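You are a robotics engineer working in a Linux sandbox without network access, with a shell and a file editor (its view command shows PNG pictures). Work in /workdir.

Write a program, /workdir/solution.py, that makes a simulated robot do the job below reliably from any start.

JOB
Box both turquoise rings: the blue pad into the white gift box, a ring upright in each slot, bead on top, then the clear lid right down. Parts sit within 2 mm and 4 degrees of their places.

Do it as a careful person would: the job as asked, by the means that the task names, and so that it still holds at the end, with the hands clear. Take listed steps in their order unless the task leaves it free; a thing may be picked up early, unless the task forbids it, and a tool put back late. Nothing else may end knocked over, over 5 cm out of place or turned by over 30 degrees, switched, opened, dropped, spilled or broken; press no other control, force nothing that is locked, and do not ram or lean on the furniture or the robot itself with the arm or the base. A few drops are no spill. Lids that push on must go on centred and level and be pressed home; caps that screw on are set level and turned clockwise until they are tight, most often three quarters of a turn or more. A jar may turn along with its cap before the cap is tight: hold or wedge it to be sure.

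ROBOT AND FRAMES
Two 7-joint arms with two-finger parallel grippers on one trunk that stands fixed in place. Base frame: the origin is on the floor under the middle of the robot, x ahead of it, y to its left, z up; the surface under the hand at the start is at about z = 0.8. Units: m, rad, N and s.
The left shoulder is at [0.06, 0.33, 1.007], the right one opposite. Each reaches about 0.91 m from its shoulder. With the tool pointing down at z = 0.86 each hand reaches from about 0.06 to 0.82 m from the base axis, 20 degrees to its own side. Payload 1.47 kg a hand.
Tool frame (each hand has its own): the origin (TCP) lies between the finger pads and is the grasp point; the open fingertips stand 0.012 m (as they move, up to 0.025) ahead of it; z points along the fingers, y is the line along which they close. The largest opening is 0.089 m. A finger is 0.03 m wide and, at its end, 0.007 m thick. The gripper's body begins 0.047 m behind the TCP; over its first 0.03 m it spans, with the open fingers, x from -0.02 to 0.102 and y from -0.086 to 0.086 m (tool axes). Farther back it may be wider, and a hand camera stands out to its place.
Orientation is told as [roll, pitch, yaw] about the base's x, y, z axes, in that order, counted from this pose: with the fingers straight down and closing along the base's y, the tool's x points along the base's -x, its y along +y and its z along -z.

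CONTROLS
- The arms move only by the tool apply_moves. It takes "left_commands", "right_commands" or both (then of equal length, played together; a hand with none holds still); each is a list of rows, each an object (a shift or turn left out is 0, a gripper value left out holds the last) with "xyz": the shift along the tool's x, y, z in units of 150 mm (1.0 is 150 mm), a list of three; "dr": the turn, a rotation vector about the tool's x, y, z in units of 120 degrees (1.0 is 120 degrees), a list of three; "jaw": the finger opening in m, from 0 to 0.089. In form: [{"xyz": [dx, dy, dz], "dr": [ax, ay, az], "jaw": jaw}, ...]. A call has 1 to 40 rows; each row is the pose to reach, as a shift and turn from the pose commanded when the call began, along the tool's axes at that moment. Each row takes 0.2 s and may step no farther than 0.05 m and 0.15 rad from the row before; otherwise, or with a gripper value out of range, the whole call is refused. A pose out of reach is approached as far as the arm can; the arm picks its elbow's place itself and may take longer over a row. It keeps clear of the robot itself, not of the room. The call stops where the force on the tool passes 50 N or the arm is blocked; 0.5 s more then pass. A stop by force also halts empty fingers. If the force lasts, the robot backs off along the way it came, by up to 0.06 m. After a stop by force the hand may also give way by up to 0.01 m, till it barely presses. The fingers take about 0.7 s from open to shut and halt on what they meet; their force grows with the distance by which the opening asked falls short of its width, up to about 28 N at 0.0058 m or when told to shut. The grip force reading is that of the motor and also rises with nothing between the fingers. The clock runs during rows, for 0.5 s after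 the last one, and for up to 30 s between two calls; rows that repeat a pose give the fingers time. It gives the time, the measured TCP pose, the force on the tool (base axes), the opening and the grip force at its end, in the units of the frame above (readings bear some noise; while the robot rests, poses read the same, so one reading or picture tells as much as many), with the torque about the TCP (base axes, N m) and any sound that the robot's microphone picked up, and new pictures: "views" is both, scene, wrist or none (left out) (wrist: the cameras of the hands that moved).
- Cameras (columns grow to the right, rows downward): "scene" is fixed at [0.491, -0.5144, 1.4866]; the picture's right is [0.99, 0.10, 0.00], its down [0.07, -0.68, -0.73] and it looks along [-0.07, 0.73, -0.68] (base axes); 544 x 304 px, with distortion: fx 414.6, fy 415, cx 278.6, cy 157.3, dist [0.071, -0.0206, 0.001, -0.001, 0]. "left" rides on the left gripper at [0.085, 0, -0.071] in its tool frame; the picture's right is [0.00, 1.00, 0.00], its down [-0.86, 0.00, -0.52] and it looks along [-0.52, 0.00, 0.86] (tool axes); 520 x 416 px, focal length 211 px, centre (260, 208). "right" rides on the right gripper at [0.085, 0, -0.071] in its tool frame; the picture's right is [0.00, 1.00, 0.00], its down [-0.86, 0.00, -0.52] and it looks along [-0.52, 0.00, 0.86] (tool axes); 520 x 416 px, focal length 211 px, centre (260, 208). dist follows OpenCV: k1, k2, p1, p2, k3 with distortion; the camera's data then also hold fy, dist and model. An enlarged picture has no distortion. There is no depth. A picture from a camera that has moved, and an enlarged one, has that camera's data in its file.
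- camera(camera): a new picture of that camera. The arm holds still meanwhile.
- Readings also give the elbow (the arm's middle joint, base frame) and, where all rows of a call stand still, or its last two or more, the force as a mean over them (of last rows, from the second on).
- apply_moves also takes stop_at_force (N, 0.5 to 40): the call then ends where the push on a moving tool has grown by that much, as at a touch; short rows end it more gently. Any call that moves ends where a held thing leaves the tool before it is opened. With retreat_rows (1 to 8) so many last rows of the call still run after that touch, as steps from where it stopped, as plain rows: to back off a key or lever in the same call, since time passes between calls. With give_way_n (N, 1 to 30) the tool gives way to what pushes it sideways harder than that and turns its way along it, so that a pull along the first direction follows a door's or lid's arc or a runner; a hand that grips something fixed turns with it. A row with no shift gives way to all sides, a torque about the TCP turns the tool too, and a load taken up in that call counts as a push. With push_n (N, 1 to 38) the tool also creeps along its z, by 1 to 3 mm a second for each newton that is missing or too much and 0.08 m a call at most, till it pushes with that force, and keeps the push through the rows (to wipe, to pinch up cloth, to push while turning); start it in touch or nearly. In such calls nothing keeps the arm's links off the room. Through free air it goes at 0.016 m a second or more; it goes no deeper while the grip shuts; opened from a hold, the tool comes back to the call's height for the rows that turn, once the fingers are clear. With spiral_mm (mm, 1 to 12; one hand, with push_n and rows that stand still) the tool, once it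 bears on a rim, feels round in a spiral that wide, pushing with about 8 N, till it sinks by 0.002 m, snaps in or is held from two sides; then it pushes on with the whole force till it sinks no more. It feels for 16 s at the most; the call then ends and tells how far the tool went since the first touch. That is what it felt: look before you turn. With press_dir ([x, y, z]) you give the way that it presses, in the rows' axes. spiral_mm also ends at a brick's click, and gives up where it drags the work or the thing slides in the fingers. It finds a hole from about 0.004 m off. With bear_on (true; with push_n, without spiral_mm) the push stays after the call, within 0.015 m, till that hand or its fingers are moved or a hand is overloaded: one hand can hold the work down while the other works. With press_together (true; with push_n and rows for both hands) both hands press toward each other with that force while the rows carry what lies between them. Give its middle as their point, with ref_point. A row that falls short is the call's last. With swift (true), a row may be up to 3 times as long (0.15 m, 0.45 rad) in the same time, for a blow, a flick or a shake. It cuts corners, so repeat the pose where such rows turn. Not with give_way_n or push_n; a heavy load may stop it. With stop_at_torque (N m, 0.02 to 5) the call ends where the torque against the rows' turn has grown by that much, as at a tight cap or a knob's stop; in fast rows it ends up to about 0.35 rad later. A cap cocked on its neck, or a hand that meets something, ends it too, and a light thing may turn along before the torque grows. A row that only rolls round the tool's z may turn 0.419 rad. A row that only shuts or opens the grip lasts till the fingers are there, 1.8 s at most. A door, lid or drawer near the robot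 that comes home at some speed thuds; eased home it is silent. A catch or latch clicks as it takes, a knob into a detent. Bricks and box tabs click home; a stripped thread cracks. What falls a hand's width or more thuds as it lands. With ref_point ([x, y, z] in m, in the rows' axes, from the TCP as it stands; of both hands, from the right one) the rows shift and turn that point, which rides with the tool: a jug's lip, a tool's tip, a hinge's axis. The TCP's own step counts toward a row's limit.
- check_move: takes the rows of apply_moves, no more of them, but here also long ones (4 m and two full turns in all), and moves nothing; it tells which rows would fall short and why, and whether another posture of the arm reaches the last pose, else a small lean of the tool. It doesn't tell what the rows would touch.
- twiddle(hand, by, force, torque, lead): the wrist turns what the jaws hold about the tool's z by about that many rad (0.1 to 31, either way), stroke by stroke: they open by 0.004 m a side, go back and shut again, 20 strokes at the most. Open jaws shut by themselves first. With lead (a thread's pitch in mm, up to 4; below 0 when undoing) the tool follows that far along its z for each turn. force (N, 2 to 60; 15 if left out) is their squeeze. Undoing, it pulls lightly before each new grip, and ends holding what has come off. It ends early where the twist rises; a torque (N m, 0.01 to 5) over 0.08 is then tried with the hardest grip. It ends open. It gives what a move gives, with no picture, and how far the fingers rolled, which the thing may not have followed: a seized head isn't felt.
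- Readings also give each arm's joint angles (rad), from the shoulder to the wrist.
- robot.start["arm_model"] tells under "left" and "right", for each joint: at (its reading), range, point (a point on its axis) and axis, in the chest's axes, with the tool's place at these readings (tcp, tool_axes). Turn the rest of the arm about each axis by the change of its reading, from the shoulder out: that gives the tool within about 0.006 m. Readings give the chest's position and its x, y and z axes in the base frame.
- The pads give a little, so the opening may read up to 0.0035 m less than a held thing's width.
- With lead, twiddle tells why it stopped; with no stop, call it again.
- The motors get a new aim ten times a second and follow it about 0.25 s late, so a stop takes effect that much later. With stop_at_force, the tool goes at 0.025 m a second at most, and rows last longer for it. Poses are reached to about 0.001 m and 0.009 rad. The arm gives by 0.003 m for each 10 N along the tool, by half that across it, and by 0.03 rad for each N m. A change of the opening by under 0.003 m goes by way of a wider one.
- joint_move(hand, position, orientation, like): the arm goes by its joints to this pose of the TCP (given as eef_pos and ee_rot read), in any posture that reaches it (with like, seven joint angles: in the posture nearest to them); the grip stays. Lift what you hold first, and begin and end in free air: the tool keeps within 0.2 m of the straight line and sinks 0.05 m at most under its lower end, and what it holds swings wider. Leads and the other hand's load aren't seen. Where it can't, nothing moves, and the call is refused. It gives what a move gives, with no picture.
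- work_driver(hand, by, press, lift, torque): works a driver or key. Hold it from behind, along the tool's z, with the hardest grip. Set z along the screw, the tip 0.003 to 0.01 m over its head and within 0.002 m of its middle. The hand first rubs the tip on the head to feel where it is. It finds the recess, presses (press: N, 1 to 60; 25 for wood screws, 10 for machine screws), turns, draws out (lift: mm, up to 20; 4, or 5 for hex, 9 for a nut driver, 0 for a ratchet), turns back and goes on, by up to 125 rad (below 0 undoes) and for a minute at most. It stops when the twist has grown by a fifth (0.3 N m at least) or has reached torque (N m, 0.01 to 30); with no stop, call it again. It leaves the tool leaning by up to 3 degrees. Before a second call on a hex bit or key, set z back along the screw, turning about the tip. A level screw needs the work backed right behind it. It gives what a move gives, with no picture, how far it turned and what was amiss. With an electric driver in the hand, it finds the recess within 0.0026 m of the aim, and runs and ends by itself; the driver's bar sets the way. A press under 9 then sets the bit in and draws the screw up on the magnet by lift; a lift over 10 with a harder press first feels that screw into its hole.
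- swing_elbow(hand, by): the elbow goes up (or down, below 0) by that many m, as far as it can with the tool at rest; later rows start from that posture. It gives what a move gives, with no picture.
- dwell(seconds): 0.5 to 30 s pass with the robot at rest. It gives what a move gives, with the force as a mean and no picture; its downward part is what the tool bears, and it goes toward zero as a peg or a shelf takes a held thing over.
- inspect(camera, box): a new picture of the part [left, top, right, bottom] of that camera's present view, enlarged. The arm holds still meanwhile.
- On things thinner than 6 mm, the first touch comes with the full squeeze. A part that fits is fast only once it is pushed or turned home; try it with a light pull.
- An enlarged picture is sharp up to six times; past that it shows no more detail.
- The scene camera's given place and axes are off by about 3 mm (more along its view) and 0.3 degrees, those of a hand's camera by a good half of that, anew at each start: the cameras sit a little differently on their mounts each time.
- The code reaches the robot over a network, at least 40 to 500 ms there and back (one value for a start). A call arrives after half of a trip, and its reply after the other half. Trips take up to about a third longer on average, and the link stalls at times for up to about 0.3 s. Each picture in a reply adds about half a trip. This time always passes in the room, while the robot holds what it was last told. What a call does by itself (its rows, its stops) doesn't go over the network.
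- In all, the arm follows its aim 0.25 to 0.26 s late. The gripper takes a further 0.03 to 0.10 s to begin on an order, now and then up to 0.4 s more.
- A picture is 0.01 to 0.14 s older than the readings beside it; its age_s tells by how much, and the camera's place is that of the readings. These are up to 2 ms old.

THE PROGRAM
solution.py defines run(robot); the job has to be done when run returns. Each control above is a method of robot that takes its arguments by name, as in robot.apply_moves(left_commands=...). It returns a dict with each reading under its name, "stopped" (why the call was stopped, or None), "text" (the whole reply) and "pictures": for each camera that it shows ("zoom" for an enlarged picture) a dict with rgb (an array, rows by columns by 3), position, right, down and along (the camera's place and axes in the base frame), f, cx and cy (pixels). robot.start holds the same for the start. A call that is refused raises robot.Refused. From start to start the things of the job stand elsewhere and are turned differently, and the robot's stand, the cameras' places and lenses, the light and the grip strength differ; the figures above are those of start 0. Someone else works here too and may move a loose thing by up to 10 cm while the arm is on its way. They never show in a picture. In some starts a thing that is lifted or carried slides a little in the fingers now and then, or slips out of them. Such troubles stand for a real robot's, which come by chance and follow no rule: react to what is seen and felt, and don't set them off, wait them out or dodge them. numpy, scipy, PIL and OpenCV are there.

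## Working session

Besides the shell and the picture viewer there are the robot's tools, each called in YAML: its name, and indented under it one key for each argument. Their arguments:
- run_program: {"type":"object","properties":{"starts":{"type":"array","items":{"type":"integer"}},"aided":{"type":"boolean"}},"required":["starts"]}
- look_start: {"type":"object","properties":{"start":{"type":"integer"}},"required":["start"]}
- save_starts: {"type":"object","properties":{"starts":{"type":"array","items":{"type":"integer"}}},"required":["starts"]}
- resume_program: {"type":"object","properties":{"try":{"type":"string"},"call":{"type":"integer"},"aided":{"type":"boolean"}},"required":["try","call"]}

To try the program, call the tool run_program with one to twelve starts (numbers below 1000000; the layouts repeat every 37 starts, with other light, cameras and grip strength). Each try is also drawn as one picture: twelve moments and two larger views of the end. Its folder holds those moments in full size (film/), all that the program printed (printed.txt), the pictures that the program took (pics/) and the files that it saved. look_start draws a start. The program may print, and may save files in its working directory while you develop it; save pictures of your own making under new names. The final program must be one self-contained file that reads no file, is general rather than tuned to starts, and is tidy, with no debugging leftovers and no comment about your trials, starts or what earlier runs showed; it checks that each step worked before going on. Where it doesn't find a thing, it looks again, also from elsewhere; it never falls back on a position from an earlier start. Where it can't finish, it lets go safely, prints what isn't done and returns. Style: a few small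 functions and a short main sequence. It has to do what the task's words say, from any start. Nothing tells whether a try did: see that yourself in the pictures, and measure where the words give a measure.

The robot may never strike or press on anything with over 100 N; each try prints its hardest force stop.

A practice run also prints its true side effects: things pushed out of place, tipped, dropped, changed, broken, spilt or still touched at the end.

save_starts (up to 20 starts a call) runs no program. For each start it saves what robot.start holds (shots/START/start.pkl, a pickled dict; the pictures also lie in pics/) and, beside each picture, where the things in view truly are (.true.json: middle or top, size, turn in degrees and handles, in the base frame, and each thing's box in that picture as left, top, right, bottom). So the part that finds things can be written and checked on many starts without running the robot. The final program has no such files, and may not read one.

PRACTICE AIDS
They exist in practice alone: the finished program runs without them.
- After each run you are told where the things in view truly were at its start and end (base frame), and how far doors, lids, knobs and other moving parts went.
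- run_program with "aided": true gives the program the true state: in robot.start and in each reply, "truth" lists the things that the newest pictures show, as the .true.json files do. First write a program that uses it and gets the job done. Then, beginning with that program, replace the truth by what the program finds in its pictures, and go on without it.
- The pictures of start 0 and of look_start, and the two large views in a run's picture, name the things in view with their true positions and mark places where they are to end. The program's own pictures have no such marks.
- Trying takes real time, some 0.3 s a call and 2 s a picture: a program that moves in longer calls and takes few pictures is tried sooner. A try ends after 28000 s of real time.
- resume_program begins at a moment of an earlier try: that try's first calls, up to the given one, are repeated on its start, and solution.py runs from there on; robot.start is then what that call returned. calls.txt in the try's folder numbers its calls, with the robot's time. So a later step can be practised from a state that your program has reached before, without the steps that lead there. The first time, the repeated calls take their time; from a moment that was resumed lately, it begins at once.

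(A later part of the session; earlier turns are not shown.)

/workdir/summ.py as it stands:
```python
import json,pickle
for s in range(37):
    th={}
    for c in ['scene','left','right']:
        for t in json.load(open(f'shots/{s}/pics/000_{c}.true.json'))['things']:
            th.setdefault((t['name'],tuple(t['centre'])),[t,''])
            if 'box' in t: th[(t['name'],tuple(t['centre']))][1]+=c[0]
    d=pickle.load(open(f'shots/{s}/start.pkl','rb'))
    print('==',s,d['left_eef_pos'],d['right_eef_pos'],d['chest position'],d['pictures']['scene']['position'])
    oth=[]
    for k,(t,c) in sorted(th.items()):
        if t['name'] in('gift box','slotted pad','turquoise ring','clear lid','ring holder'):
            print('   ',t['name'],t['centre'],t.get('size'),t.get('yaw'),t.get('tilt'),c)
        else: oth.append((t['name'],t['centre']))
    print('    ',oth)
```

```bash
cd /workdir; python3 summ.py | tail -n +169 | grep -v "\[('" | sed 's/\[0.058, 0.058, 0.0[0-9]*\]//; s/\[0.02, 0.011, 0.026\]//; s/\[0.045, 0.045, 0.02\]//; s/\[0.038, 0.084, 0.018\]//' 
```

```text
== 21 [0.3732, 0.1189, 1.0682] [0.4143, -0.2062, 1.072] [0.0001, 0.0001, 1.007] [0.6188 0.4603 1.5291]
    clear lid [0.559, -0.074, 0.817]  -94.0 0 slr
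    gift box [0.664, 0.007, 0.809]  -119.0 0 slr
    ring holder [0.47, -0.017, 0.809]  -90.0 0 slr
    slotted pad [0.519, 0.103, 0.81]  -56.0 0 slr
    turquoise ring [0.43, 0.061, 0.813]  -57.0 0 slr
    turquoise ring [0.448, -0.078, 0.813]  -135.0 0 slr
== 22 [0.4303, 0.1697, 1.0389] [0.3695, -0.1299, 1.1095] [-0.0, 0.0, 1.007] [ 0.4363 -0.5085  1.5127]
    clear lid [0.449, -0.091, 0.817]  -64.0 0 slr
    gift box [0.676, 0.061, 0.809]  27.0 0 slr
    ring holder [0.552, -0.064, 0.809]  -75.0 0 slr
    slotted pad [0.566, 0.106, 0.81]  40.0 0 slr
    turquoise ring [0.458, 0.037, 0.813]  65.0 0 slr
    turquoise ring [0.631, 0.019, 0.804]  -177.0 81 slr
== 23 [0.3743, 0.1152, 1.1403] [0.3681, -0.1338, 1.1268] [-0.0, 0.0, 1.0069] [0.4587 0.5476 1.5108]
    clear lid [0.553, -0.109, 0.817]  115.0 0 slr
    gift box [0.578, -0.012, 0.809]  -95.0 0 slr
    ring holder [0.47, 0.033, 0.809]  -90.0 0 slr
    slotted pad [0.672, 0.004, 0.81]  50.0 0 slr
    turquoise ring [0.408, -0.107, 0.813]  162.0 0 slr
    turquoise ring [0.442, 0.118, 0.813]  43.0 0 slr
== 24 [0.37, 0.1278, 1.121] [0.3577, -0.1598, 1.1034] [0.0, -0.0, 1.0069] [0.4805 0.5626 1.3756]
    clear lid [0.505, -0.192, 0.817]  27.0 0 slr
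    gift box [0.675, -0.056, 0.809]  -97.0 0 slr
    ring holder [0.561, -0.046, 0.809]  -110.0 0 slr
    slotted pad [0.576, 0.105, 0.81]  77.0 0 slr
    turquoise ring [0.51, 0.071, 0.813]  -161.0 0 slr
    turquoise ring [0.609, -0.026, 0.804]  -82.0 81 slr
== 25 [0.3978, 0.2366, 1.088] [0.4297, -0.1715, 1.0708] [-0.0, -0.0001, 1.0071] [0.6758 0.5473 1.4388]
    clear lid [0.553, -0.092, 0.817]  173.0 0 slr
    gift box [0.612, 0.062, 0.809]  45.0 0 slr
    ring holder [0.47, 0.033, 0.809]  -90.0 0 slr
    slotted pad [0.444, 0.132, 0.81]  146.0 0 slr
    turquoise ring [0.512, -0.014, 0.813]  84.0 0 slr
    turquoise ring [0.545, -0.029, 0.813]  -155.0 0 slr
== 26 [0.4174, 0.2005, 1.0719] [0.3543, -0.1666, 1.1104] [-0.0002, -0.0002, 1.0069] [ 0.8602 -0.5278  1.3609]
    clear lid [0.701, -0.068, 0.817]  86.0 0 slr
    gift box [0.655, 0.045, 0.809]  54.0 0 slr
    ring holder [0.52, -0.017, 0.809]  -90.0 0 slr
    slotted pad [0.478, 0.045, 0.81]  170.0 0 slr
    turquoise ring [0.548, -0.078, 0.813]  -151.0 0 slr
    turquoise ring [0.616, -0.017, 0.813]  -5.0 0 slr
== 27 [0.3583, 0.1582, 1.1028] [0.362, -0.15, 1.0856] [-0.0001, 0.0001, 1.0069] [0.8803 0.4524 1.4805]
    clear lid [0.704, -0.142, 0.817]  -23.0 0 slr
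    gift box [0.687, -0.022, 0.809]  -37.0 0 slr
    ring holder [0.57, -0.017, 0.809]  -90.0 0 slr
    slotted pad [0.55, 0.057, 0.81]  153.0 0 slr
    turquoise ring [0.522, -0.064, 0.813]  -124.0 0 slr
    turquoise ring [0.59, -0.067, 0.813]  -132.0 0 sr
== 28 [0.4097, 0.2157, 1.0885] [0.4401, -0.1433, 1.0637] [-0.0, 0.0001, 1.0069] [0.8205 0.5165 1.4169]
    clear lid [0.59, -0.099, 0.817]  -140.0 0 slr
    gift box [0.611, 0.015, 0.809]  72.0 0 slr
    ring holder [0.47, 0.033, 0.809]  -90.0 0 slr
    slotted pad [0.543, 0.144, 0.81]  36.0 0 slr
    turquoise ring [0.459, -0.061, 0.813]  -36.0 0 slr
    turquoise ring [0.479, 0.086, 0.813]  -56.0 0 slr
== 29 [0.3753, 0.1117, 1.1431] [0.4077, -0.2192, 1.083] [-0.0001, -0.0, 1.007] [ 0.7681 -0.393   1.5418]
    clear lid [0.533, -0.153, 0.817]  -8.0 0 slr
    gift box [0.641, -0.043, 0.809]  59.0 0 slr
    ring holder [0.47, -0.017, 0.809]  -90.0 0 slr
    slotted pad [0.547, 0.096, 0.81]  51.0 0 slr
    turquoise ring [0.498, -0.081, 0.813]  -92.0 0 slr
    turquoise ring [0.567, -0.008, 0.813]  162.0 0 slr
== 30 [0.3772, 0.1056, 1.0986] [0.4135, -0.2723, 1.1277] [0.0, -0.0001, 1.007] [0.8799 0.2205 1.5517]
    clear lid [0.665, -0.199, 0.817]  -39.0 0 slr
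    gift box [0.691, -0.066, 0.809]  123.0 0 slr
    ring holder [0.57, -0.067, 0.809]  -90.0 0 slr
    slotted pad [0.619, 0.031, 0.81]  42.0 0 slr
    turquoise ring [0.514, 0.001, 0.813]  -135.0 0 slr
    turquoise ring [0.583, -0.132, 0.813]  -93.0 0 slr
== 31 [0.4194, 0.1958, 1.049] [0.4245, -0.1845, 1.0709] [0.0002, -0.0, 1.0069] [0.6604 0.4222 1.5962]
    clear lid [0.621, -0.138, 0.817]  -1.0 0 slr
    gift box [0.708, -0.042, 0.809]  -3.0 0 sr
    ring holder [0.52, -0.017, 0.809]  -90.0 0 slr
    slotted pad [0.667, 0.069, 0.81]  -86.0 0 slr
    turquoise ring [0.484, 0.072, 0.813]  -128.0 0 slr
    turquoise ring [0.546, -0.12, 0.813]  -179.0 0 slr
== 32 [0.3774, 0.1042, 1.1006] [0.3857, -0.2557, 1.0622] [0.0, -0.0001, 1.0069] [ 0.5879 -0.6383  1.4737]
    clear lid [0.625, -0.197, 0.817]  -92.0 0 slr
    gift box [0.675, -0.071, 0.809]  -46.0 0 slr
    ring holder [0.471, -0.04, 0.809]  -95.0 0 slr
    slotted pad [0.509, 0.053, 0.81]  -116.0 0 slr
    turquoise ring [0.45, -0.038, 0.82]  -95.0 0 slr
    turquoise ring [0.576, -0.046, 0.813]  -51.0 0 slr
== 33 [0.3589, 0.1568, 1.1269] [0.4141, -0.2065, 1.0579] [0.0, -0.0, 1.0069] [0.7712 0.4177 1.4521]
    clear lid [0.577, -0.091, 0.817]  -157.0 0 slr
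    gift box [0.588, 0.121, 0.809]  118.0 0 slr
    ring holder [0.47, 0.033, 0.809]  -90.0 0 slr
    slotted pad [0.606, 0.026, 0.81]  -92.0 0 slr
    turquoise ring [0.475, -0.062, 0.813]  76.0 0 slr
    turquoise ring [0.548, -0.025, 0.813]  121.0 0 slr
== 34 [0.3663, 0.1382, 1.0902] [0.4014, -0.2303, 1.0887] [0.0001, 0.0002, 1.007] [ 0.8288 -0.1928  1.5817]
    clear lid [0.589, -0.131, 0.817]  139.0 0 slr
    gift box [0.567, -0.025, 0.809]  -166.0 0 slr
    ring holder [0.47, 0.033, 0.809]  -90.0 0 slr
    slotted pad [0.56, 0.075, 0.81]  -172.0 0 slr
    turquoise ring [0.425, -0.047, 0.813]  16.0 0 slr
    turquoise ring [0.476, -0.038, 0.813]  61.0 0 slr
== 35 [0.4219, 0.1903, 1.0385] [0.4275, -0.1774, 1.0782] [-0.0001, 0.0002, 1.007] [ 0.8249 -0.4615  1.5367]
    clear lid [0.653, -0.183, 0.817]  -56.0 0 slr
    gift box [0.665, -0.079, 0.809]  -83.0 0 slr
    ring holder [0.52, -0.017, 0.809]  -90.0 0 slr
    slotted pad [0.503, 0.102, 0.81]  -125.0 0 slr
    turquoise ring [0.444, 0.022, 0.813]  -14.0 0 slr
    turquoise ring [0.649, 0.039, 0.813]  -15.0 0 sl
== 36 [0.3904, 0.2481, 1.075] [0.4362, -0.1556, 1.0678] [0.0001, -0.0, 1.007] [0.7455 0.4545 1.5535]
    clear lid [0.707, -0.006, 0.817]  14.0 0 sr
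    gift box [0.657, 0.086, 0.809]  75.0 0 slr
    ring holder [0.52, 0.083, 0.809]  -90.0 0 slr
    slotted pad [0.633, 0.165, 0.81]  171.0 0 slr
    turquoise ring [0.524, -0.021, 0.813]  155.0 0 slr
    turquoise ring [0.56, -0.049, 0.813]  -64.0 0 slr
```

View /workdir/view/scene0.png

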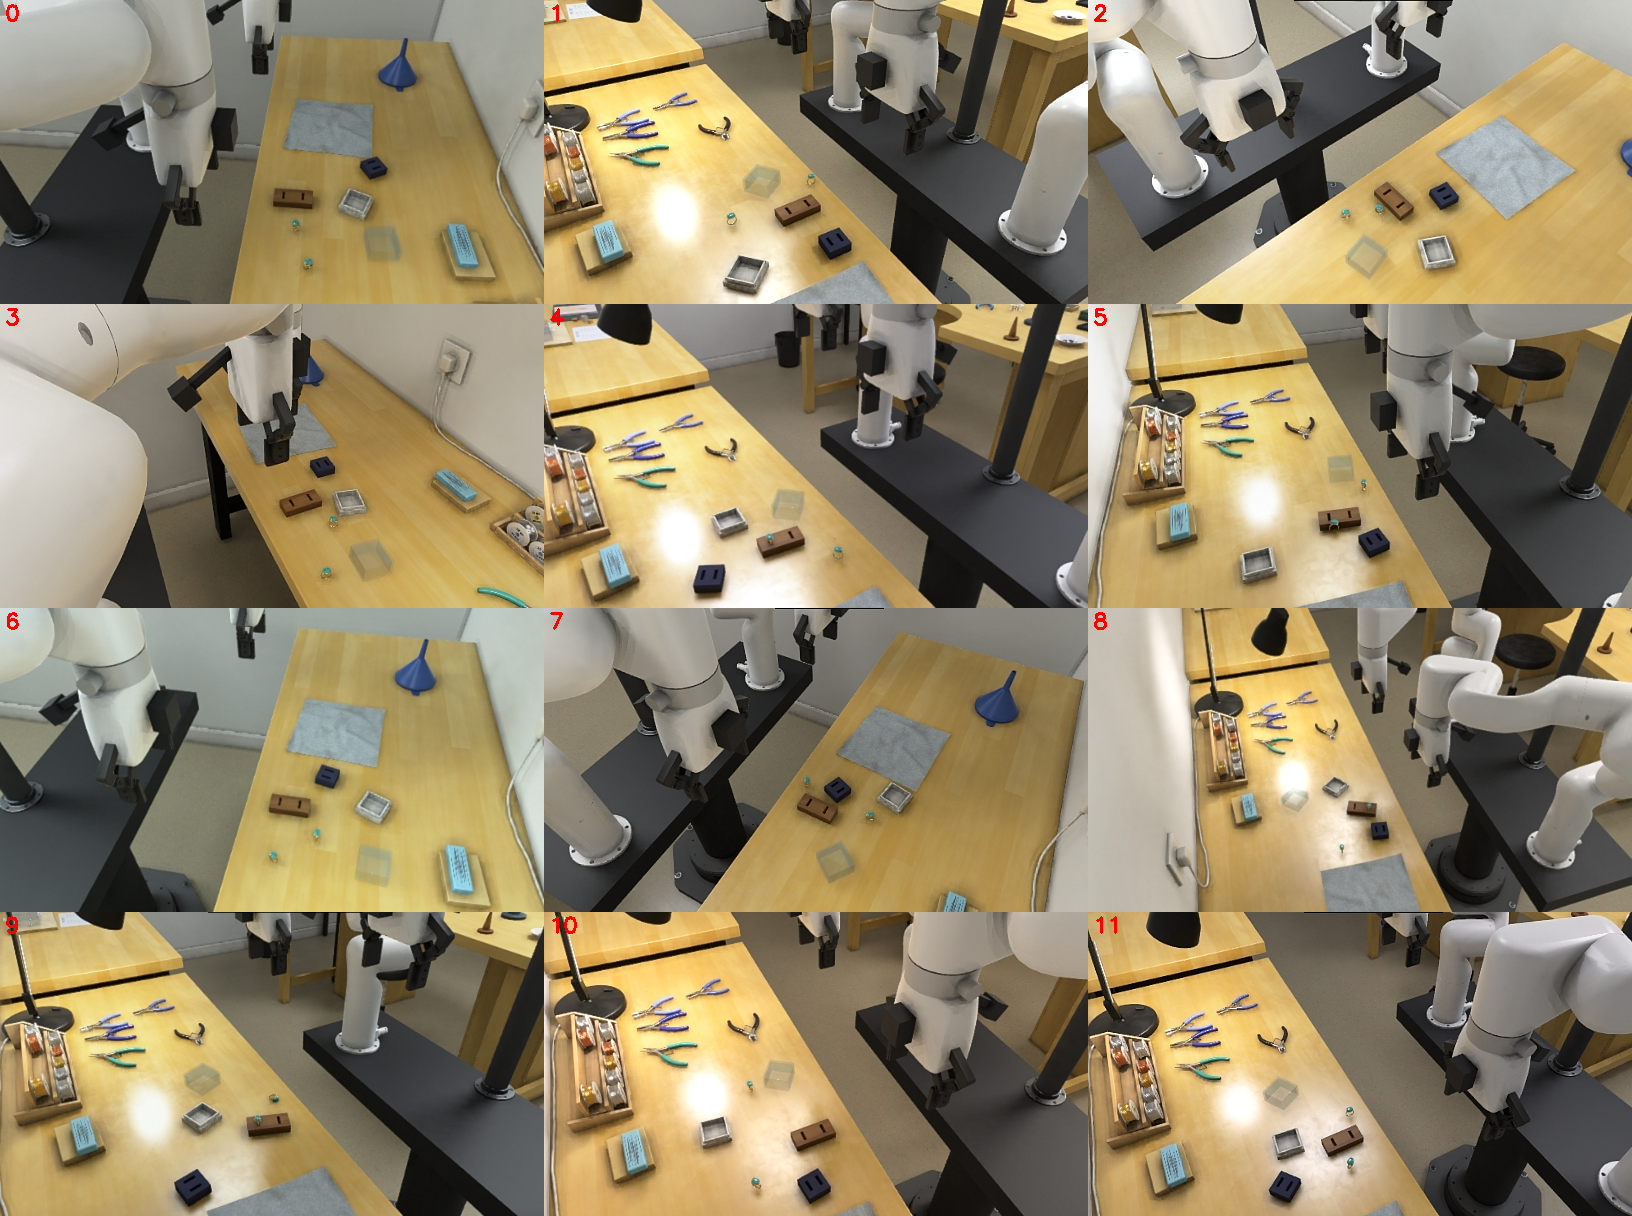

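```bash
mkdir -p /workdir/dev; cd /workdir; cat > dev/base.py <<'E'
import numpy as np, cv2, pickle
from scipy.spatial.transform import Rotation as Rot
R0 = np.diag([-1.0, 1.0, -1.0])
def rot_of(rpy): return Rot.from_euler('xyz', rpy).as_matrix() @ R0
def rpy_of(R): return Rot.from_matrix(R @ R0).as_euler('xyz')
class Arm:
    def __init__(s, robot, side, st):
        s.robot, s.side, s.st = robot, side, st
    @property
    def pos(s): return np.array(s.st['r'][s.side+'_eef_pos'])
    @property
    def R(s): return rot_of(s.st['r'][s.side+'_ee_rot'])
    def rows(s, p, R, jaw=None, step=0.045, n=None):
        d = s.R.T @ (np.asarray(p) - s.pos); w = Rot.from_matrix(s.R.T @ R).as_rotvec()
        n = n or int(max(1, np.ceil(np.linalg.norm(d)/step), np.ceil(np.linalg.norm(w)/0.14)))
        rows = []
        for k in range(1, n+1):
            r = {'xyz': (d*k/n/0.15).tolist(), 'dr': (w*k/n/np.radians(120)).tolist()}
            if jaw is not None: r['jaw'] = float(jaw)
            rows.append(r)
        return rows
    def send(s, rows, **kw):
        r = s.robot.apply_moves(**{s.side+'_commands': rows}, **kw)
        s.st['r'] = {**s.st['r'], **r}
        return r
    def go(s, p, R=None, jaw=None, step=0.045, n=None, **kw):
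        R = s.R if R is None else R
        r = s.send(s.rows(p, R, jaw, step, n), **kw)
        print('go', s.side, np.round(p,4), 'err mm', np.round((s.pos-p)*1000,1), 'deg', np.round(np.degrees(Rot.from_matrix(s.R@R.T).as_rotvec()),2), r['stopped'], 't', r['t'], 'F', r.get(s.side+'_force'), 'open', r.get(s.side+'_opening'))
        return r
def project(pic, P):
    d = np.asarray(P) - pic['position']
    z = d @ pic['along']
    return np.stack([pic['cx'] + pic['f']*(d@pic['right'])/z, pic['cy'] + pic['f']*(d@pic['down'])/z], -1)
def zoom(arm, pic, P, half):
    u, v = project(pic, P)
    r = arm.robot.inspect(camera=arm.side, box=[int(u-half), int(v-half*0.8), int(u+half), int(v+half*0.8)])
    return r
def save(name, obj):
    pickle.dump(obj, open(name+'.pkl', 'wb'))
E
cat > dev/explore1.py <<'E'
def run(robot):
    st = {'r': dict(robot.start)}
    L, R = Arm(robot,'left',st), Arm(robot,'right',st)
    truth = robot.start['truth']
    print(truth)
    T = {}
    for t in truth: T.setdefault(t['name'], []).append(t)
    log = []
    first = True
    for name, arm, half in [('turquoise ring',R,40),('clear lid',R,90),('gift box',L,90),('slotted pad',L,70),('ring holder',L,110)]:
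        t = T[name][0]; c = np.array(t['centre'])
        if name=='gift box': R.go([0.35,-0.25,1.05], R0)
        for dyaw in (0, 45, 90):
            yaw = np.radians((t['yaw']+dyaw+50)%180-50-45*0) if name=='turquoise ring' else np.radians((t['yaw']+45)%90-90+dyaw)
            Rm = rot_of([0,0,yaw])
            p = c - Rm[:,0]*(-0.02); p[2] = 0.865
            if dyaw==0: arm.go(p+[0,0,0.06], Rm)
            r = arm.go(p, Rm, views='wrist')
            if first: print(r['text']); print({k:v for k,v in r.items() if k not in('pictures','text')})
            pic = r['pictures'][arm.side]
            z = zoom(arm, pic, c, half)
            if first: print(z['text']); print({k:v for k,v in z.items() if k not in('pictures','text')}); print({k:(v if k!='rgb' else v.shape) for k,v in z['pictures']['zoom'].items()})
            first = False
            log.append((name, r, z))
        arm.go(arm.pos+[0,0,0.06])
    save('log', log)
E
cat dev/base.py dev/explore1.py > solution.py
```

```text
(no output)
```

run_program:
  starts: [0]
  aided: true

```text
start 0: the program ran to its end; ended at 50 s after 41 calls; force stops 0; side effects: none; picture: runs/004_start0/film.png
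truly, at the start (base frame, m): gift box middle [0.605, 0.083, 0.809], turned 157.0 degrees; slotted pad middle [0.649, 0.195, 0.81], turned 29.0 degrees; turquoise ring middle [0.509, -0.08, 0.813], turned 36.0 degrees; turquoise ring middle [0.481, 0.007, 0.813], turned -51.0 degrees; clear lid middle [0.648, -0.022, 0.817], turned 7.0 degrees; ring holder middle [0.47, 0.083, 0.809], turned -90.0 degrees; drying cloth middle [0.551, 0.353, 0.801]; side nippers middle [0.477, -0.294, 0.806], turned 92.0 degrees; lamp shade middle [0.617, -0.393, 1.149], turned to 0.0 degrees (shut -40.0, open 40.0); side nippers handle middle [0.514, -0.299, 0.806], turned to 25.0 degrees (shut 25.0, open 0.0)
truly, at the end (base frame, m): gift box middle [0.605, 0.083, 0.809], turned 157.0 degrees; slotted pad middle [0.649, 0.195, 0.81], turned 29.0 degrees; turquoise ring middle [0.509, -0.08, 0.813], turned 36.0 degrees; turquoise ring middle [0.481, 0.007, 0.813], turned -51.0 degrees; clear lid middle [0.648, -0.022, 0.817], turned 7.0 degrees; ring holder middle [0.47, 0.083, 0.809], turned -90.0 degrees; side nippers middle [0.477, -0.294, 0.806], turned 92.0 degrees; side nippers handle middle [0.514, -0.299, 0.806], turned to 25.0 degrees (shut 25.0, open 0.0); lamp shade middle [0.617, -0.393, 1.149], turned to 0.0 degrees (shut -40.0, open 40.0); drying cloth middle [0.551, 0.353, 0.801]; buffing block middle [0.796, -0.014, 0.824]; wooden block middle [0.806, -0.024, 0.808], turned -86.0 degrees; crimping pliers middle [0.548, -0.488, 0.805], turned 10.0 degrees; round-nose pliers handle middle [0.674, -0.299, 0.806], turned to 18.3 degrees (shut 18.0, open 0.0); crimping pliers handle middle [0.547, -0.517, 0.805], turned to 15.8 degrees (shut 16.0, open 0.0); round-nose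 pliers middle [0.704, -0.274, 0.805], turned -32.0 degrees
truly, parts that move: lamp shade turns from -40 (shut) to 40 (open) degrees: 0 at the start, 0 to 0 on the way, 0 at the end; side nippers handle turns from 25 (shut) to 0 (open) degrees: 25 at the start, 25 to 25 on the way, 25 at the end; round-nose pliers handle turns from 18 (shut) to 0 (open) degrees: 18.3 at the start, 18.3 to 18.3 on the way, 18.3 at the end; crimping pliers handle turns from 16 (shut) to 0 (open) degrees: 15.8 at the start, 15.8 to 15.8 on the way, 15.8 at the end
.11  0.07] None t 12.0 F [0.2, -0.1, 0.7] open 0.0886
go right [ 0.6322 -0.0097  0.865 ] err mm [ 1.4  0.4 -0.3] deg [-0.16 -0.02  0.3 ] None t 13.1 F [-0.3, -0.1, 1.4] open 0.0886
go right [ 0.6281 -0.0244  0.865 ] err mm [-0.2 -0.7  1. ] deg [ 0.26 -0.26 -0.18] None t 15.3 F [0.3, 0.3, -0.1] open 0.0886
go right [ 0.6357 -0.0378  0.865 ] err mm [-0.8  0.5 -0.1] deg [-0.07 -0.09  0.08] None t 17.5 F [0.1, -0.2, 0.0] open 0.0886
go right [ 0.6349 -0.0373  0.9249] err mm [-0.1  0.2 -0.2] deg [-0.02  0.16 -0.06] None t 18.9 F [-0.2, -0.1, 0.5] open 0.0886
go right [ 0.35 -0.25  1.05] err mm [ 0.5  0.2 -0.5] deg [ 0.17 -0.4  -0.11] None t 21.3 F [0.0, -0.3, -0.2] open 0.0886
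go left [0.5975 0.1015 0.925 ] err mm [-23.8  16.5  13.8] deg [-0.05  0.1   8.18] None t 24.3 F [-0.5, 0.3, -0.5] open 0.0886
go left [0.5975 0.1015 0.865 ] err mm [-24.   16.7  71.8] deg [0.1  0.05 8.3 ] None t 25.2 F [-1.0, 0.4, -0.4] open 0.0886
go left [0.5866 0.0908 0.865 ] err mm [0.2 0.3 0.6] deg [-0.32 -0.17 -0.32] None t 27.4 F [0.1, -0.1, 0.5] open 0.0886
go left [0.5865 0.0755 0.865 ] err mm [ 0.2 -0.7  0.1] deg [ 0.44 -0.01  0.4 ] None t 29.6 F [-0.3, -0.1, 0.1] open 0.0886
go left [0.5867 0.0748 0.9251] err mm [-0.5  0.6 -0.4] deg [-0.13  0.01 -0.17] None t 31.0 F [0.3, 0.4, 0.0] open 0.0886
go left [0.6298 0.2005 0.925 ] err mm [1.6 1.4 0.5] deg [-0.05  0.25  0.01] None t 32.7 F [0.7, 0.3, 0.1] open 0.0886
go left [0.6298 0.2005 0.865 ] err mm [-1.  -1.6 -0.3] deg [-0.25 -0.05 -0.1 ] None t 33.9 F [0.6, 0.2, -0.3] open 0.0886
go left [0.6315 0.1853 0.865 ] err mm [ 0.6  0.4 -0.5] deg [ 0.33 -0.01 -0.01] None t 36.0 F [-0.4, 0.4, 0.4] open 0.0886
go left [0.6435 0.1758 0.865 ] err mm [ 0.6 -0.5  0.4] deg [0.03 0.11 0.03] None t 38.2 F [0.1, 0.1, 0.2] open 0.0886
go left [0.6441 0.1753 0.9254] err mm [-0.7  0.3 -0.7] deg [-0.11  0.03 -0.23] None t 39.6 F [-0.5, -0.6, 0.4] open 0.0886
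go left [0.4559 0.0971 0.925 ] err mm [ 0.1 -0.1 -0.1] deg [ 0.08 -0.49  0.08] None t 43.3 F [0.5, 0.3, -1.0] open 0.0886
go left [0.4559 0.0971 0.865 ] err mm [-0.7 -0.5  0.8] deg [0.08 0.08 0.19] None t 44.4 F [0.2, 0.3, 0.8] open 0.0886
go left [0.45  0.083 0.865] err mm [-0.2  0.1 -0.7] deg [-0.11  0.17  0.  ] None t 46.6 F [-0.5, 0.1, 0.1] open 0.0886
go left [0.4559 0.0689 0.865 ] err mm [ 0.4  0.4 -0.7] deg [-0.08  0.08 -0.08] None t 48.7 F [-0.1, 0.7, -0.5] open 0.0886
go left [0.4563 0.0693 0.9243] err mm [-0.4  0.1  0.2] deg [-0.12  0.04 -0.23] None t 50.1 F [-1.2, 0.8, 0.6] open 0.0886
```

```bash
cd /workdir/runs/004_start0; ls . pics film; head -c 5000 printed.txt | tail -c 3300; cat calls.txt | head
```

```text
.:
calls.txt
film
film.png
log.pkl
pics
printed.txt
solution.py

film:
00_0s.png
01_6s.png
02_12s.png
03_12s.png
04_18s.png
05_24s.png
06_30s.png
07_36s.png
08_43s.png
09_43s.png
10_49s.png
11_50s.png

pics:
000_left.json
000_left.png
000_right.json
000_right.png
000_scene.json
000_scene.png
002_right.json
002_right.png
003_zoom.json
003_zoom.png
004_right.json
004_right.png
006_zoom.json
006_zoom.png
007_right.json
007_right.png
008_zoom.json
008_zoom.png
012_right.json
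012_right.png
013_zoom.json
013_zoom.png
014_right.json
014_right.png
015_zoom.json
015_zoom.png
016_right.json
016_right.png
018_zoom.json
018_zoom.png
023_left.json
023_left.png
024_zoom.json
024_zoom.png
025_left.json
025_left.png
026_zoom.json
026_zoom.png
027_left.json
027_left.png
029_zoom.json
029_zoom.png
032_left.json
032_left.png
033_zoom.json
033_zoom.png
034_left.json
034_left.png
036_zoom.json
036_zoom.png
037_left.json
037_left.png
038_zoom.json
038_zoom.png
042_left.json
042_left.png
043_zoom.json
043_zoom.png
044_left.json
044_left.png
045_zoom.json
045_zoom.png
046_left.json
046_left.png
048_zoom.json
048_zoom.png
928 -0.0918  0.865 ] err mm [-1.2  2.   0.2] deg [-0.16  0.03 -0.02] None t 3.7 F [0.4, 1.6, 0.3] open 0.0886
t: 3.7
left_eef_pos: [0.3908, 0.2481, 1.0564]
left_ee_rot: [0.0, 0.0, 0.0]
left_force: [-0.2, 0.6, -0.3]
left_ft_torque: [-0.01, -0.01, 0.01]
left_opening: 0.0886
left_gripper_force: 0.1
left_joint angles: [0.614, -0.496, -0.291, 2.229, -0.14, 1.393, -2.759]
left_elbow: [-0.0101, 0.3968, 1.2902]
right_eef_pos: [0.4916, -0.0898, 0.8652]
right_ee_rot: [-0.002, 0.002, 0.628]
right_force: [0.4, 1.6, 0.3]
right_ft_torque: [-0.02, 0.0, -0.02]
right_opening: 0.0886
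right_gripper_force: 0.1
right_joint angles: [2.501, -0.59, -1.864, 2.054, -0.679, 1.016, -2.786]
right_elbow: [0.2287, -0.3945, 1.2421]
right joints allow a turn about the tool's z of: [6.109, -0.524]
chest position: [-0.0, 0.0001, 1.007]
chest axes: [[1.0, 0.0, 0.0001], [0.0, 1.0, -0.0001], [-0.0001, 0.0001, 1.0]]
{'stopped': None, 't': 3.7, 'left_eef_pos': [0.3908, 0.2481, 1.0564], 'left_ee_rot': [0.0, 0.0, 0.0], 'left_force': [-0.2, 0.6, -0.3], 'left_ft_torque': [-0.01, -0.01, 0.01], 'left_opening': 0.0886, 'left_gripper_force': 0.1, 'left_joint angles': [0.614, -0.496, -0.291, 2.229, -0.14, 1.393, -2.759], 'left_elbow': [-0.0101, 0.3968, 1.2902], 'right_eef_pos': [0.4916, -0.0898, 0.8652], 'right_ee_rot': [-0.002, 0.002, 0.628], 'right_force': [0.4, 1.6, 0.3], 'right_ft_torque': [-0.02, 0.0, -0.02], 'right_opening': 0.0886, 'right_gripper_force': 0.1, 'right_joint angles': [2.501, -0.59, -1.864, 2.054, -0.679, 1.016, -2.786], 'right_elbow': [0.2287, -0.3945, 1.2421], "right joints allow a turn about the tool's z of": [6.109, -0.524], 'chest position': [-0.0, 0.0001, 1.007], 'chest axes': [[1.0, 0.0, 0.0001], [0.0, 1.0, -0.0001], [-0.0001, 0.0001, 1.0]], 'truth': [{'name': 'gift box', 'centre': [0.605, 0.083, 0.809], 'size': [0.058, 0.058, 0.019], 'yaw': 157.0, 'tilt': 0, 'foot_top_z': [0.8, 0.819]}, {'name': 'slotted pad', 'centre': [0.649, 0.195, 0.81], 'size': [0.045, 0.045, 0.02], 'yaw': 29.0, 'tilt': 0, 'foot_top_z': [0.8, 0.82]}, {'name': 'turquoise ring', 'centre': [0.509, -0.08, 0.813], 'size': [0.02, 0.011, 0.026], 'yaw': 36.0, 'tilt': 0, 'foot_top_z': [0.8, 0.826]}, {'name': 'turquoise ring', 'centre': [0.481, 0.007, 0.813], 'size': [0.02, 0.011, 0.026], 'yaw': -51.0, 'tilt': 0, 'foot_top_z': [0.8, 0.826]}, {'name': 'clear lid', 'centre': [0.648, -0.022, 0.817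], 'size': [0.058, 0.058, 0.035], 'yaw': 7.0, 'tilt': 0, 'foot_top_z': [0.8, 0.835]}, {'name': 'ring holder', 'centre': [0.47, 0.083, 0.809], 'size': [0.038, 0.084, 0.018], 'yaw': -90.0, 'tilt': 0, 'foot_top_z': [0.8, 0.818]}, {'name': 'side nippers handle', 'centre': [0.514, -0.299, 0.806], 'moves': 'turns', 'axis': [0.0, -0.01, 1.0], 'pivot': [0.491, -0.264, 0.806], 'now': 25.0, 'shut_open': [25.0, 0.0]}, {'name': 'side nippers', 'centre': [0.477, -0.294, 0.806], 'size': [0.1, 0.052, 0.012], 'yaw': 92.0, 'tilt': 0, 'foot_top_z': [0.8, 0.812]}, {'name': 'round-nose pliers', 'centre': [0.704, -0.274, 0.805], 'size': [0.128, 0.046, 0.011], 'yaw': -32.0, 'tilt': 0, 'foot_top_z': [0.8, 0.811]}, {'name': 'round-nose pliers handle', 'centre': [0.674, -0.299, 0.806], 'moves': 'turns', 'axis': [0.0, 0.0, 1.0], 'pivot': [0.722, -0.304, 0.806], 'now': 18.3, 'shut_open': [18.0, 0.0]}, {'name': 'buffing block', 'centre':1 2.6 s apply_moves
2 3.7 s apply_moves
3 4.0 s inspect
4 6.0 s apply_moves
5 6.2 s inspect
6 7.2 s apply_moves
7 7.4 s inspect
8 8.6 s apply_moves
9 12.0 s apply_moves
10 13.1 s apply_moves
```

View /workdir/runs/004_start0/film.png

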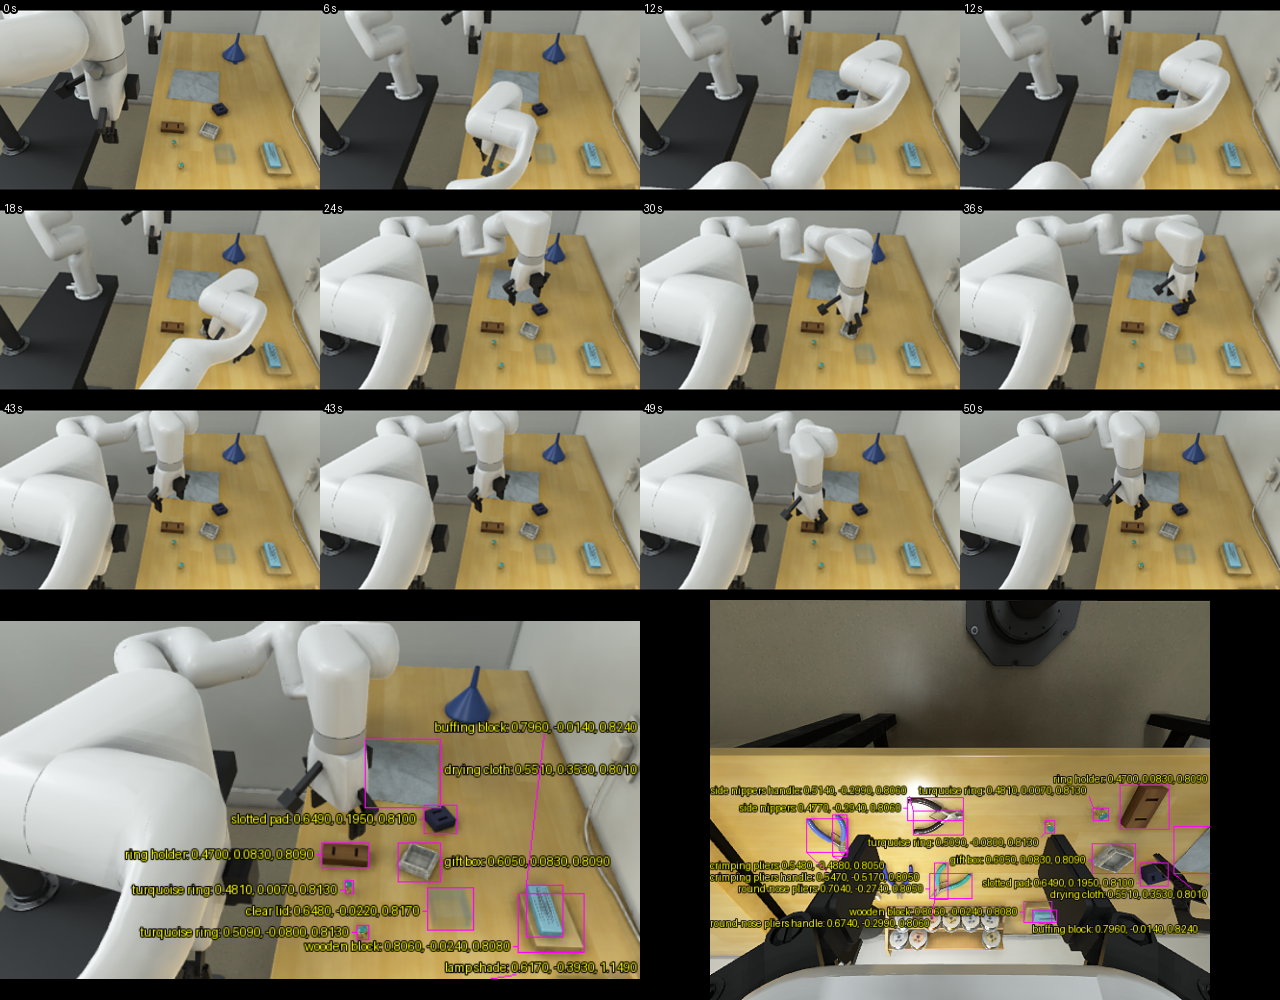

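```bash
cd /workdir; cat runs/004_start0/pics/003_zoom.json; cat > dev/mont.py <<'E'
import sys,cv2,numpy as np
def mont(files,out,cols=3,w=None):
    ims=[]
    for f in files:
        im=cv2.imread(f) if isinstance(f,str) else f
        if w: im=cv2.resize(im,(w,int(im.shape[0]*w/im.shape[1])),interpolation=cv2.INTER_AREA if w<im.shape[1] else cv2.INTER_CUBIC)
        if isinstance(f,str): cv2.putText(im,f.split('/')[-1][:-4],(4,14),0,0.45,(0,0,255),1)
        ims.append(im)
    H=max(i.shape[0] for i in ims);W=max(i.shape[1] for i in ims)
    rows=(len(ims)+cols-1)//cols
    M=np.zeros((H*rows,W*cols,3),np.uint8)
    for k,i in enumerate(ims): M[k//cols*H:k//cols*H+i.shape[0],k%cols*W:k%cols*W+i.shape[1]]=i
    cv2.imwrite(out,M)
if __name__=='__main__':
    mont(sys.argv[4:],sys.argv[1],int(sys.argv[2]),int(sys.argv[3]) or None)
E
python3 -c "
import cv2,glob
for f in sorted(glob.glob('runs/004_start0/pics/*zoom.png')): print(f,cv2.imread(f).shape)"
P=runs/004_start0/pics; python3 dev/mont.py view/a.png 3 520 $P/002_right.png $P/004_right.png $P/007_right.png $P/003_zoom.png $P/006_zoom.png $P/008_zoom.png $P/013_zoom.png $P/015_zoom.png $P/018_zoom.png;  python3 dev/mont.py view/b.png 3 520 $P/0[2-4]*_zoom.png
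```

```text
{"position": [0.4242, -0.1397, 0.9367], "right": [-0.5876, 0.8091, -0.0004], "down": [0.6933, 0.5038, 0.5154], "along": [0.4172, 0.3026, -0.8569], "f": 1369.0, "cx": 286.0, "cy": -6.5, "age_s": 0.032}runs/004_start0/pics/003_zoom.png (416, 520, 3)
runs/004_start0/pics/006_zoom.png (416, 520, 3)
runs/004_start0/pics/008_zoom.png (416, 520, 3)
runs/004_start0/pics/013_zoom.png (416, 520, 3)
runs/004_start0/pics/015_zoom.png (416, 520, 3)
runs/004_start0/pics/018_zoom.png (416, 520, 3)
runs/004_start0/pics/024_zoom.png (416, 520, 3)
runs/004_start0/pics/026_zoom.png (416, 520, 3)
runs/004_start0/pics/029_zoom.png (416, 520, 3)
runs/004_start0/pics/033_zoom.png (416, 520, 3)
runs/004_start0/pics/036_zoom.png (416, 520, 3)
runs/004_start0/pics/038_zoom.png (416, 520, 3)
runs/004_start0/pics/043_zoom.png (416, 520, 3)
runs/004_start0/pics/045_zoom.png (416, 520, 3)
runs/004_start0/pics/048_zoom.png (416, 520, 3)
```

View /workdir/view/a.png

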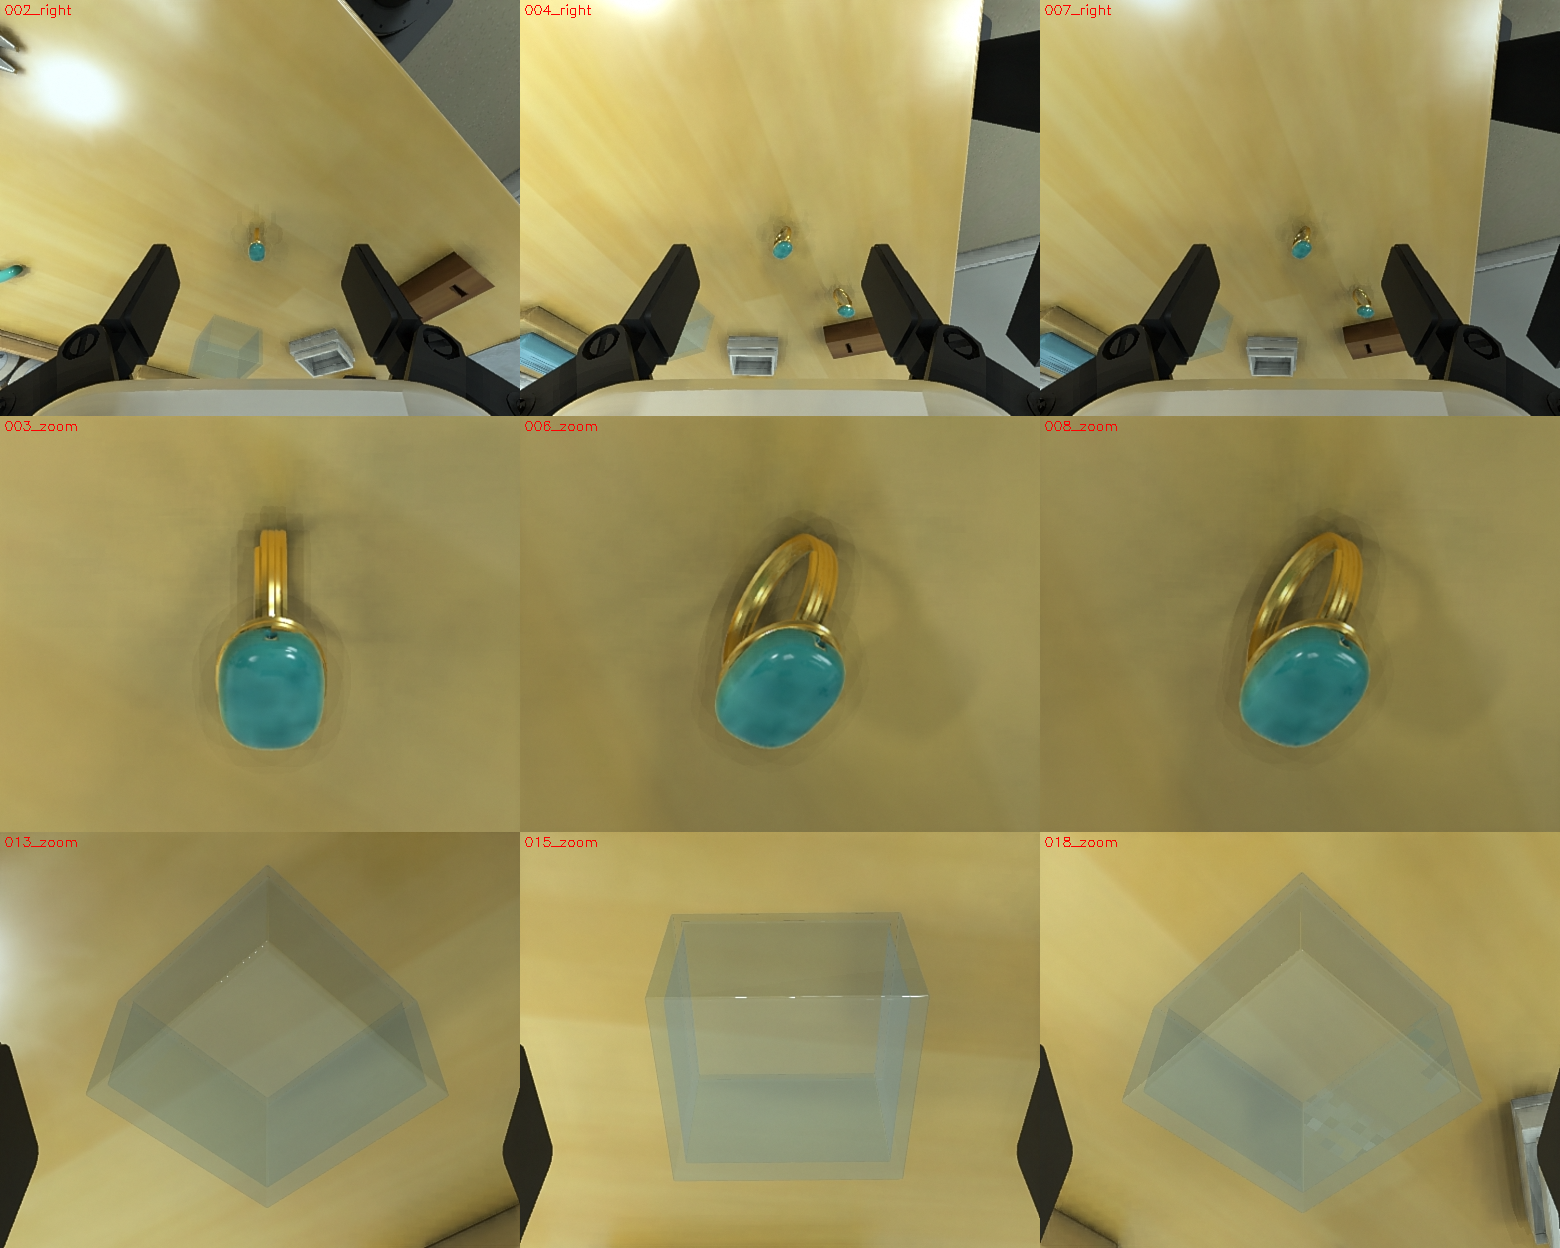

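View /workdir/view/b.png

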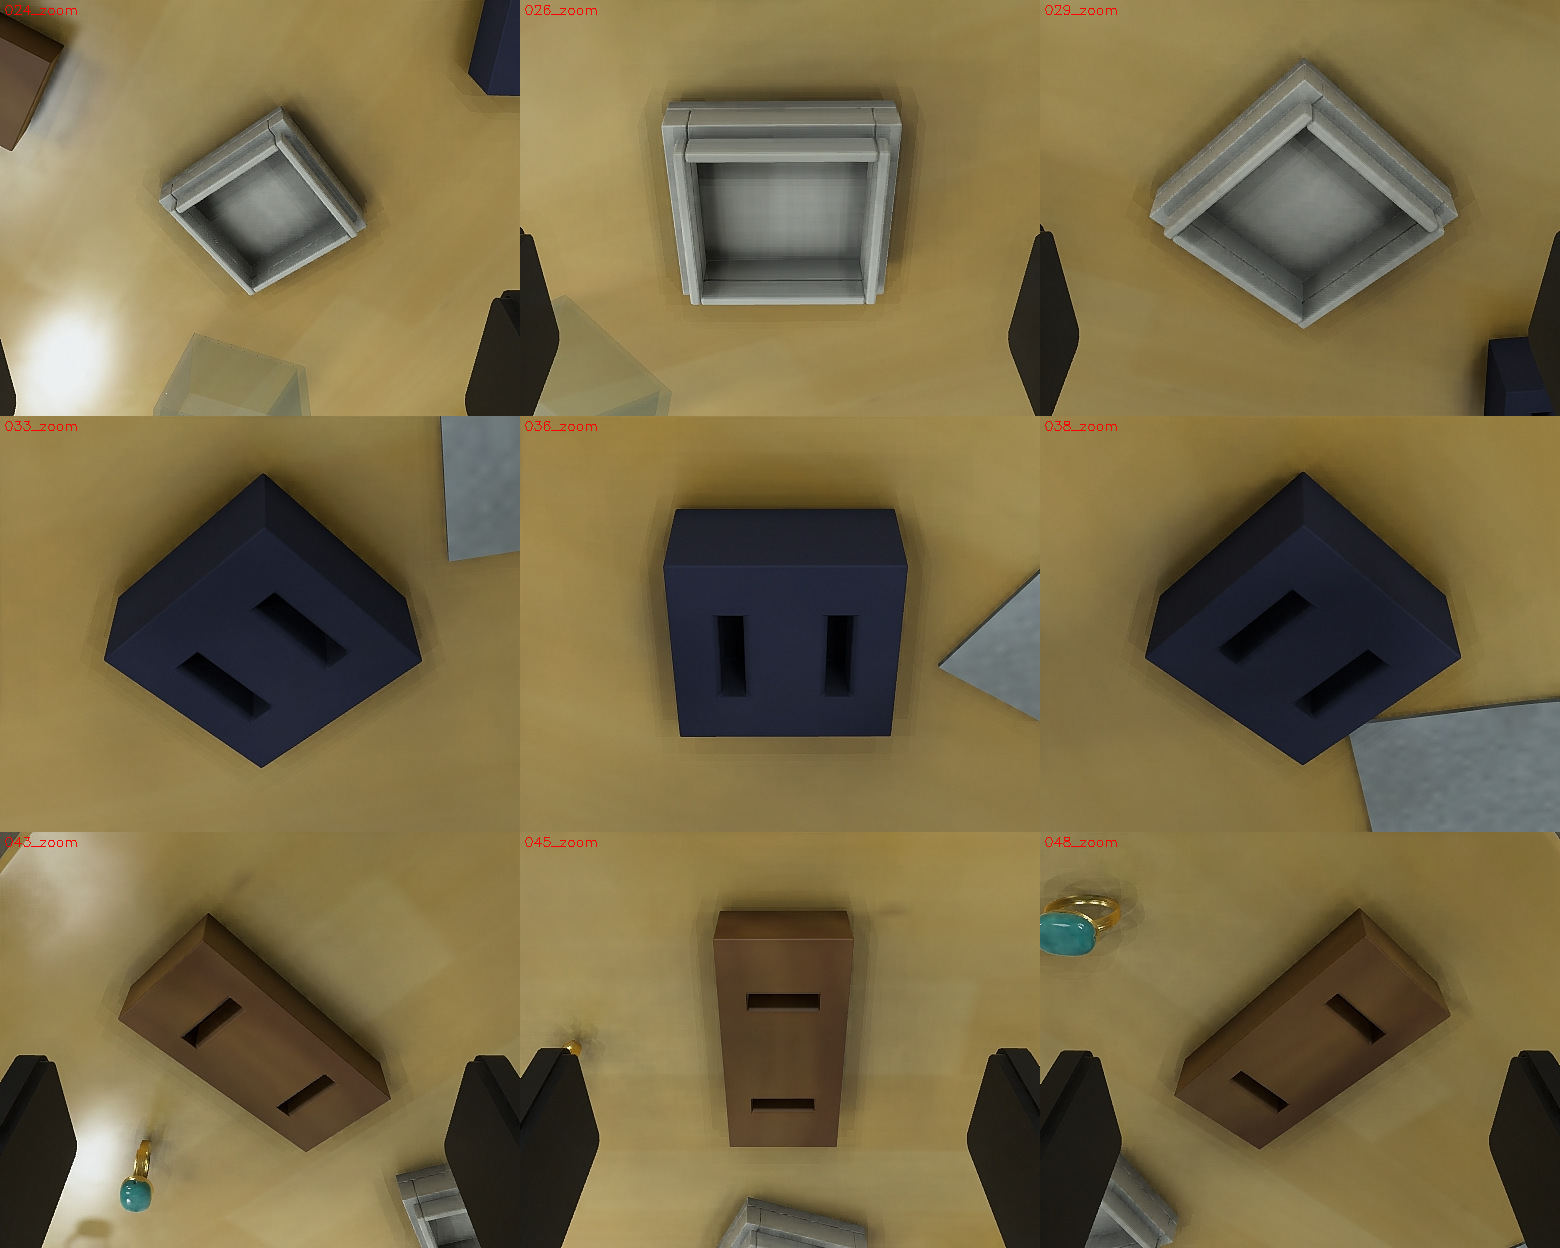

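```bash
cd /workdir; cat > dev/explore2.py <<'E'
def run(robot):
    st = {'r': dict(robot.start)}
    L, R = Arm(robot,'left',st), Arm(robot,'right',st)
    log = {}
    # reach check format
    r = robot.check_move(right_commands=R.rows([0.76,0.0,0.83], R0, n=1)); print({k:v for k,v in r.items() if k!='truth'})
    r = robot.check_move(right_commands=R.rows([0.55,0.0,0.83], R0, n=1)); print({k:v for k,v in r.items() if k!='truth'})
    r = robot.check_move(right_commands=R.rows([0.55,0.0,0.83], rot_of([0,0,1.6]), n=3)); print({k:v for k,v in r.items() if k!='truth'})
    # fingers seen by own camera
    R.go([0.50,-0.17,0.90], rot_of([0,0,-0.5]))
    for jaw in (0.089, 0.06, 0.045, 0.02, 0.011, 0.0):
        r = R.go(R.pos, jaw=jaw, views='wrist')
        z = robot.inspect(camera='right', box=[130,170,390,378])
        log['own',jaw] = (r,z)
        print(r['right_opening'], r['right_gripper_force'])
    z = robot.inspect(camera='right', box=[216,225,304,295]); log['ownz']=z
    # settling test
    tgt = np.array([0.52,-0.15,0.88]); Rt = rot_of([0,0,-0.3])
    for k in range(6): R.go(tgt, Rt)
    for k in range(4): R.go(tgt+[0,0,-0.002*(k+1)], Rt)
    r = robot.dwell(seconds=1); print(r['right_eef_pos'], r['right_ee_rot'])
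    # right fingers seen by the left camera
    R.go([0.50,-0.02,1.0], rot_of([0,0,-np.pi/2*0]))
    Rl = rot_of([0,0,-np.pi/2*0])
    r = robot.check_move(left_commands=L.rows([0.45,0.16,1.0], Rl, n=1)); print(r['text'])
    L.go([0.47,0.20,1.03], rot_of([0,0,0]))
    for jaw in (0.0,0.011,0.045,0.089):
        R.go(R.pos, jaw=jaw)
        r = robot.camera(camera='left'); pic = r['pictures']['left']
        print(project(pic, R.pos))
        r2 = robot.camera(camera='scene'); pic=r2['pictures']['scene']
        u,v = project(pic, R.pos+[0,0,0.02])
        z = robot.inspect(camera='scene', box=[int(u-60),int(v-40),int(u+60),int(v+40)])
        log['other',jaw]=(r,r2,z)
    save('log', log)
E
cat dev/base.py dev/explore2.py > solution.py
```

```text
(no output)
```

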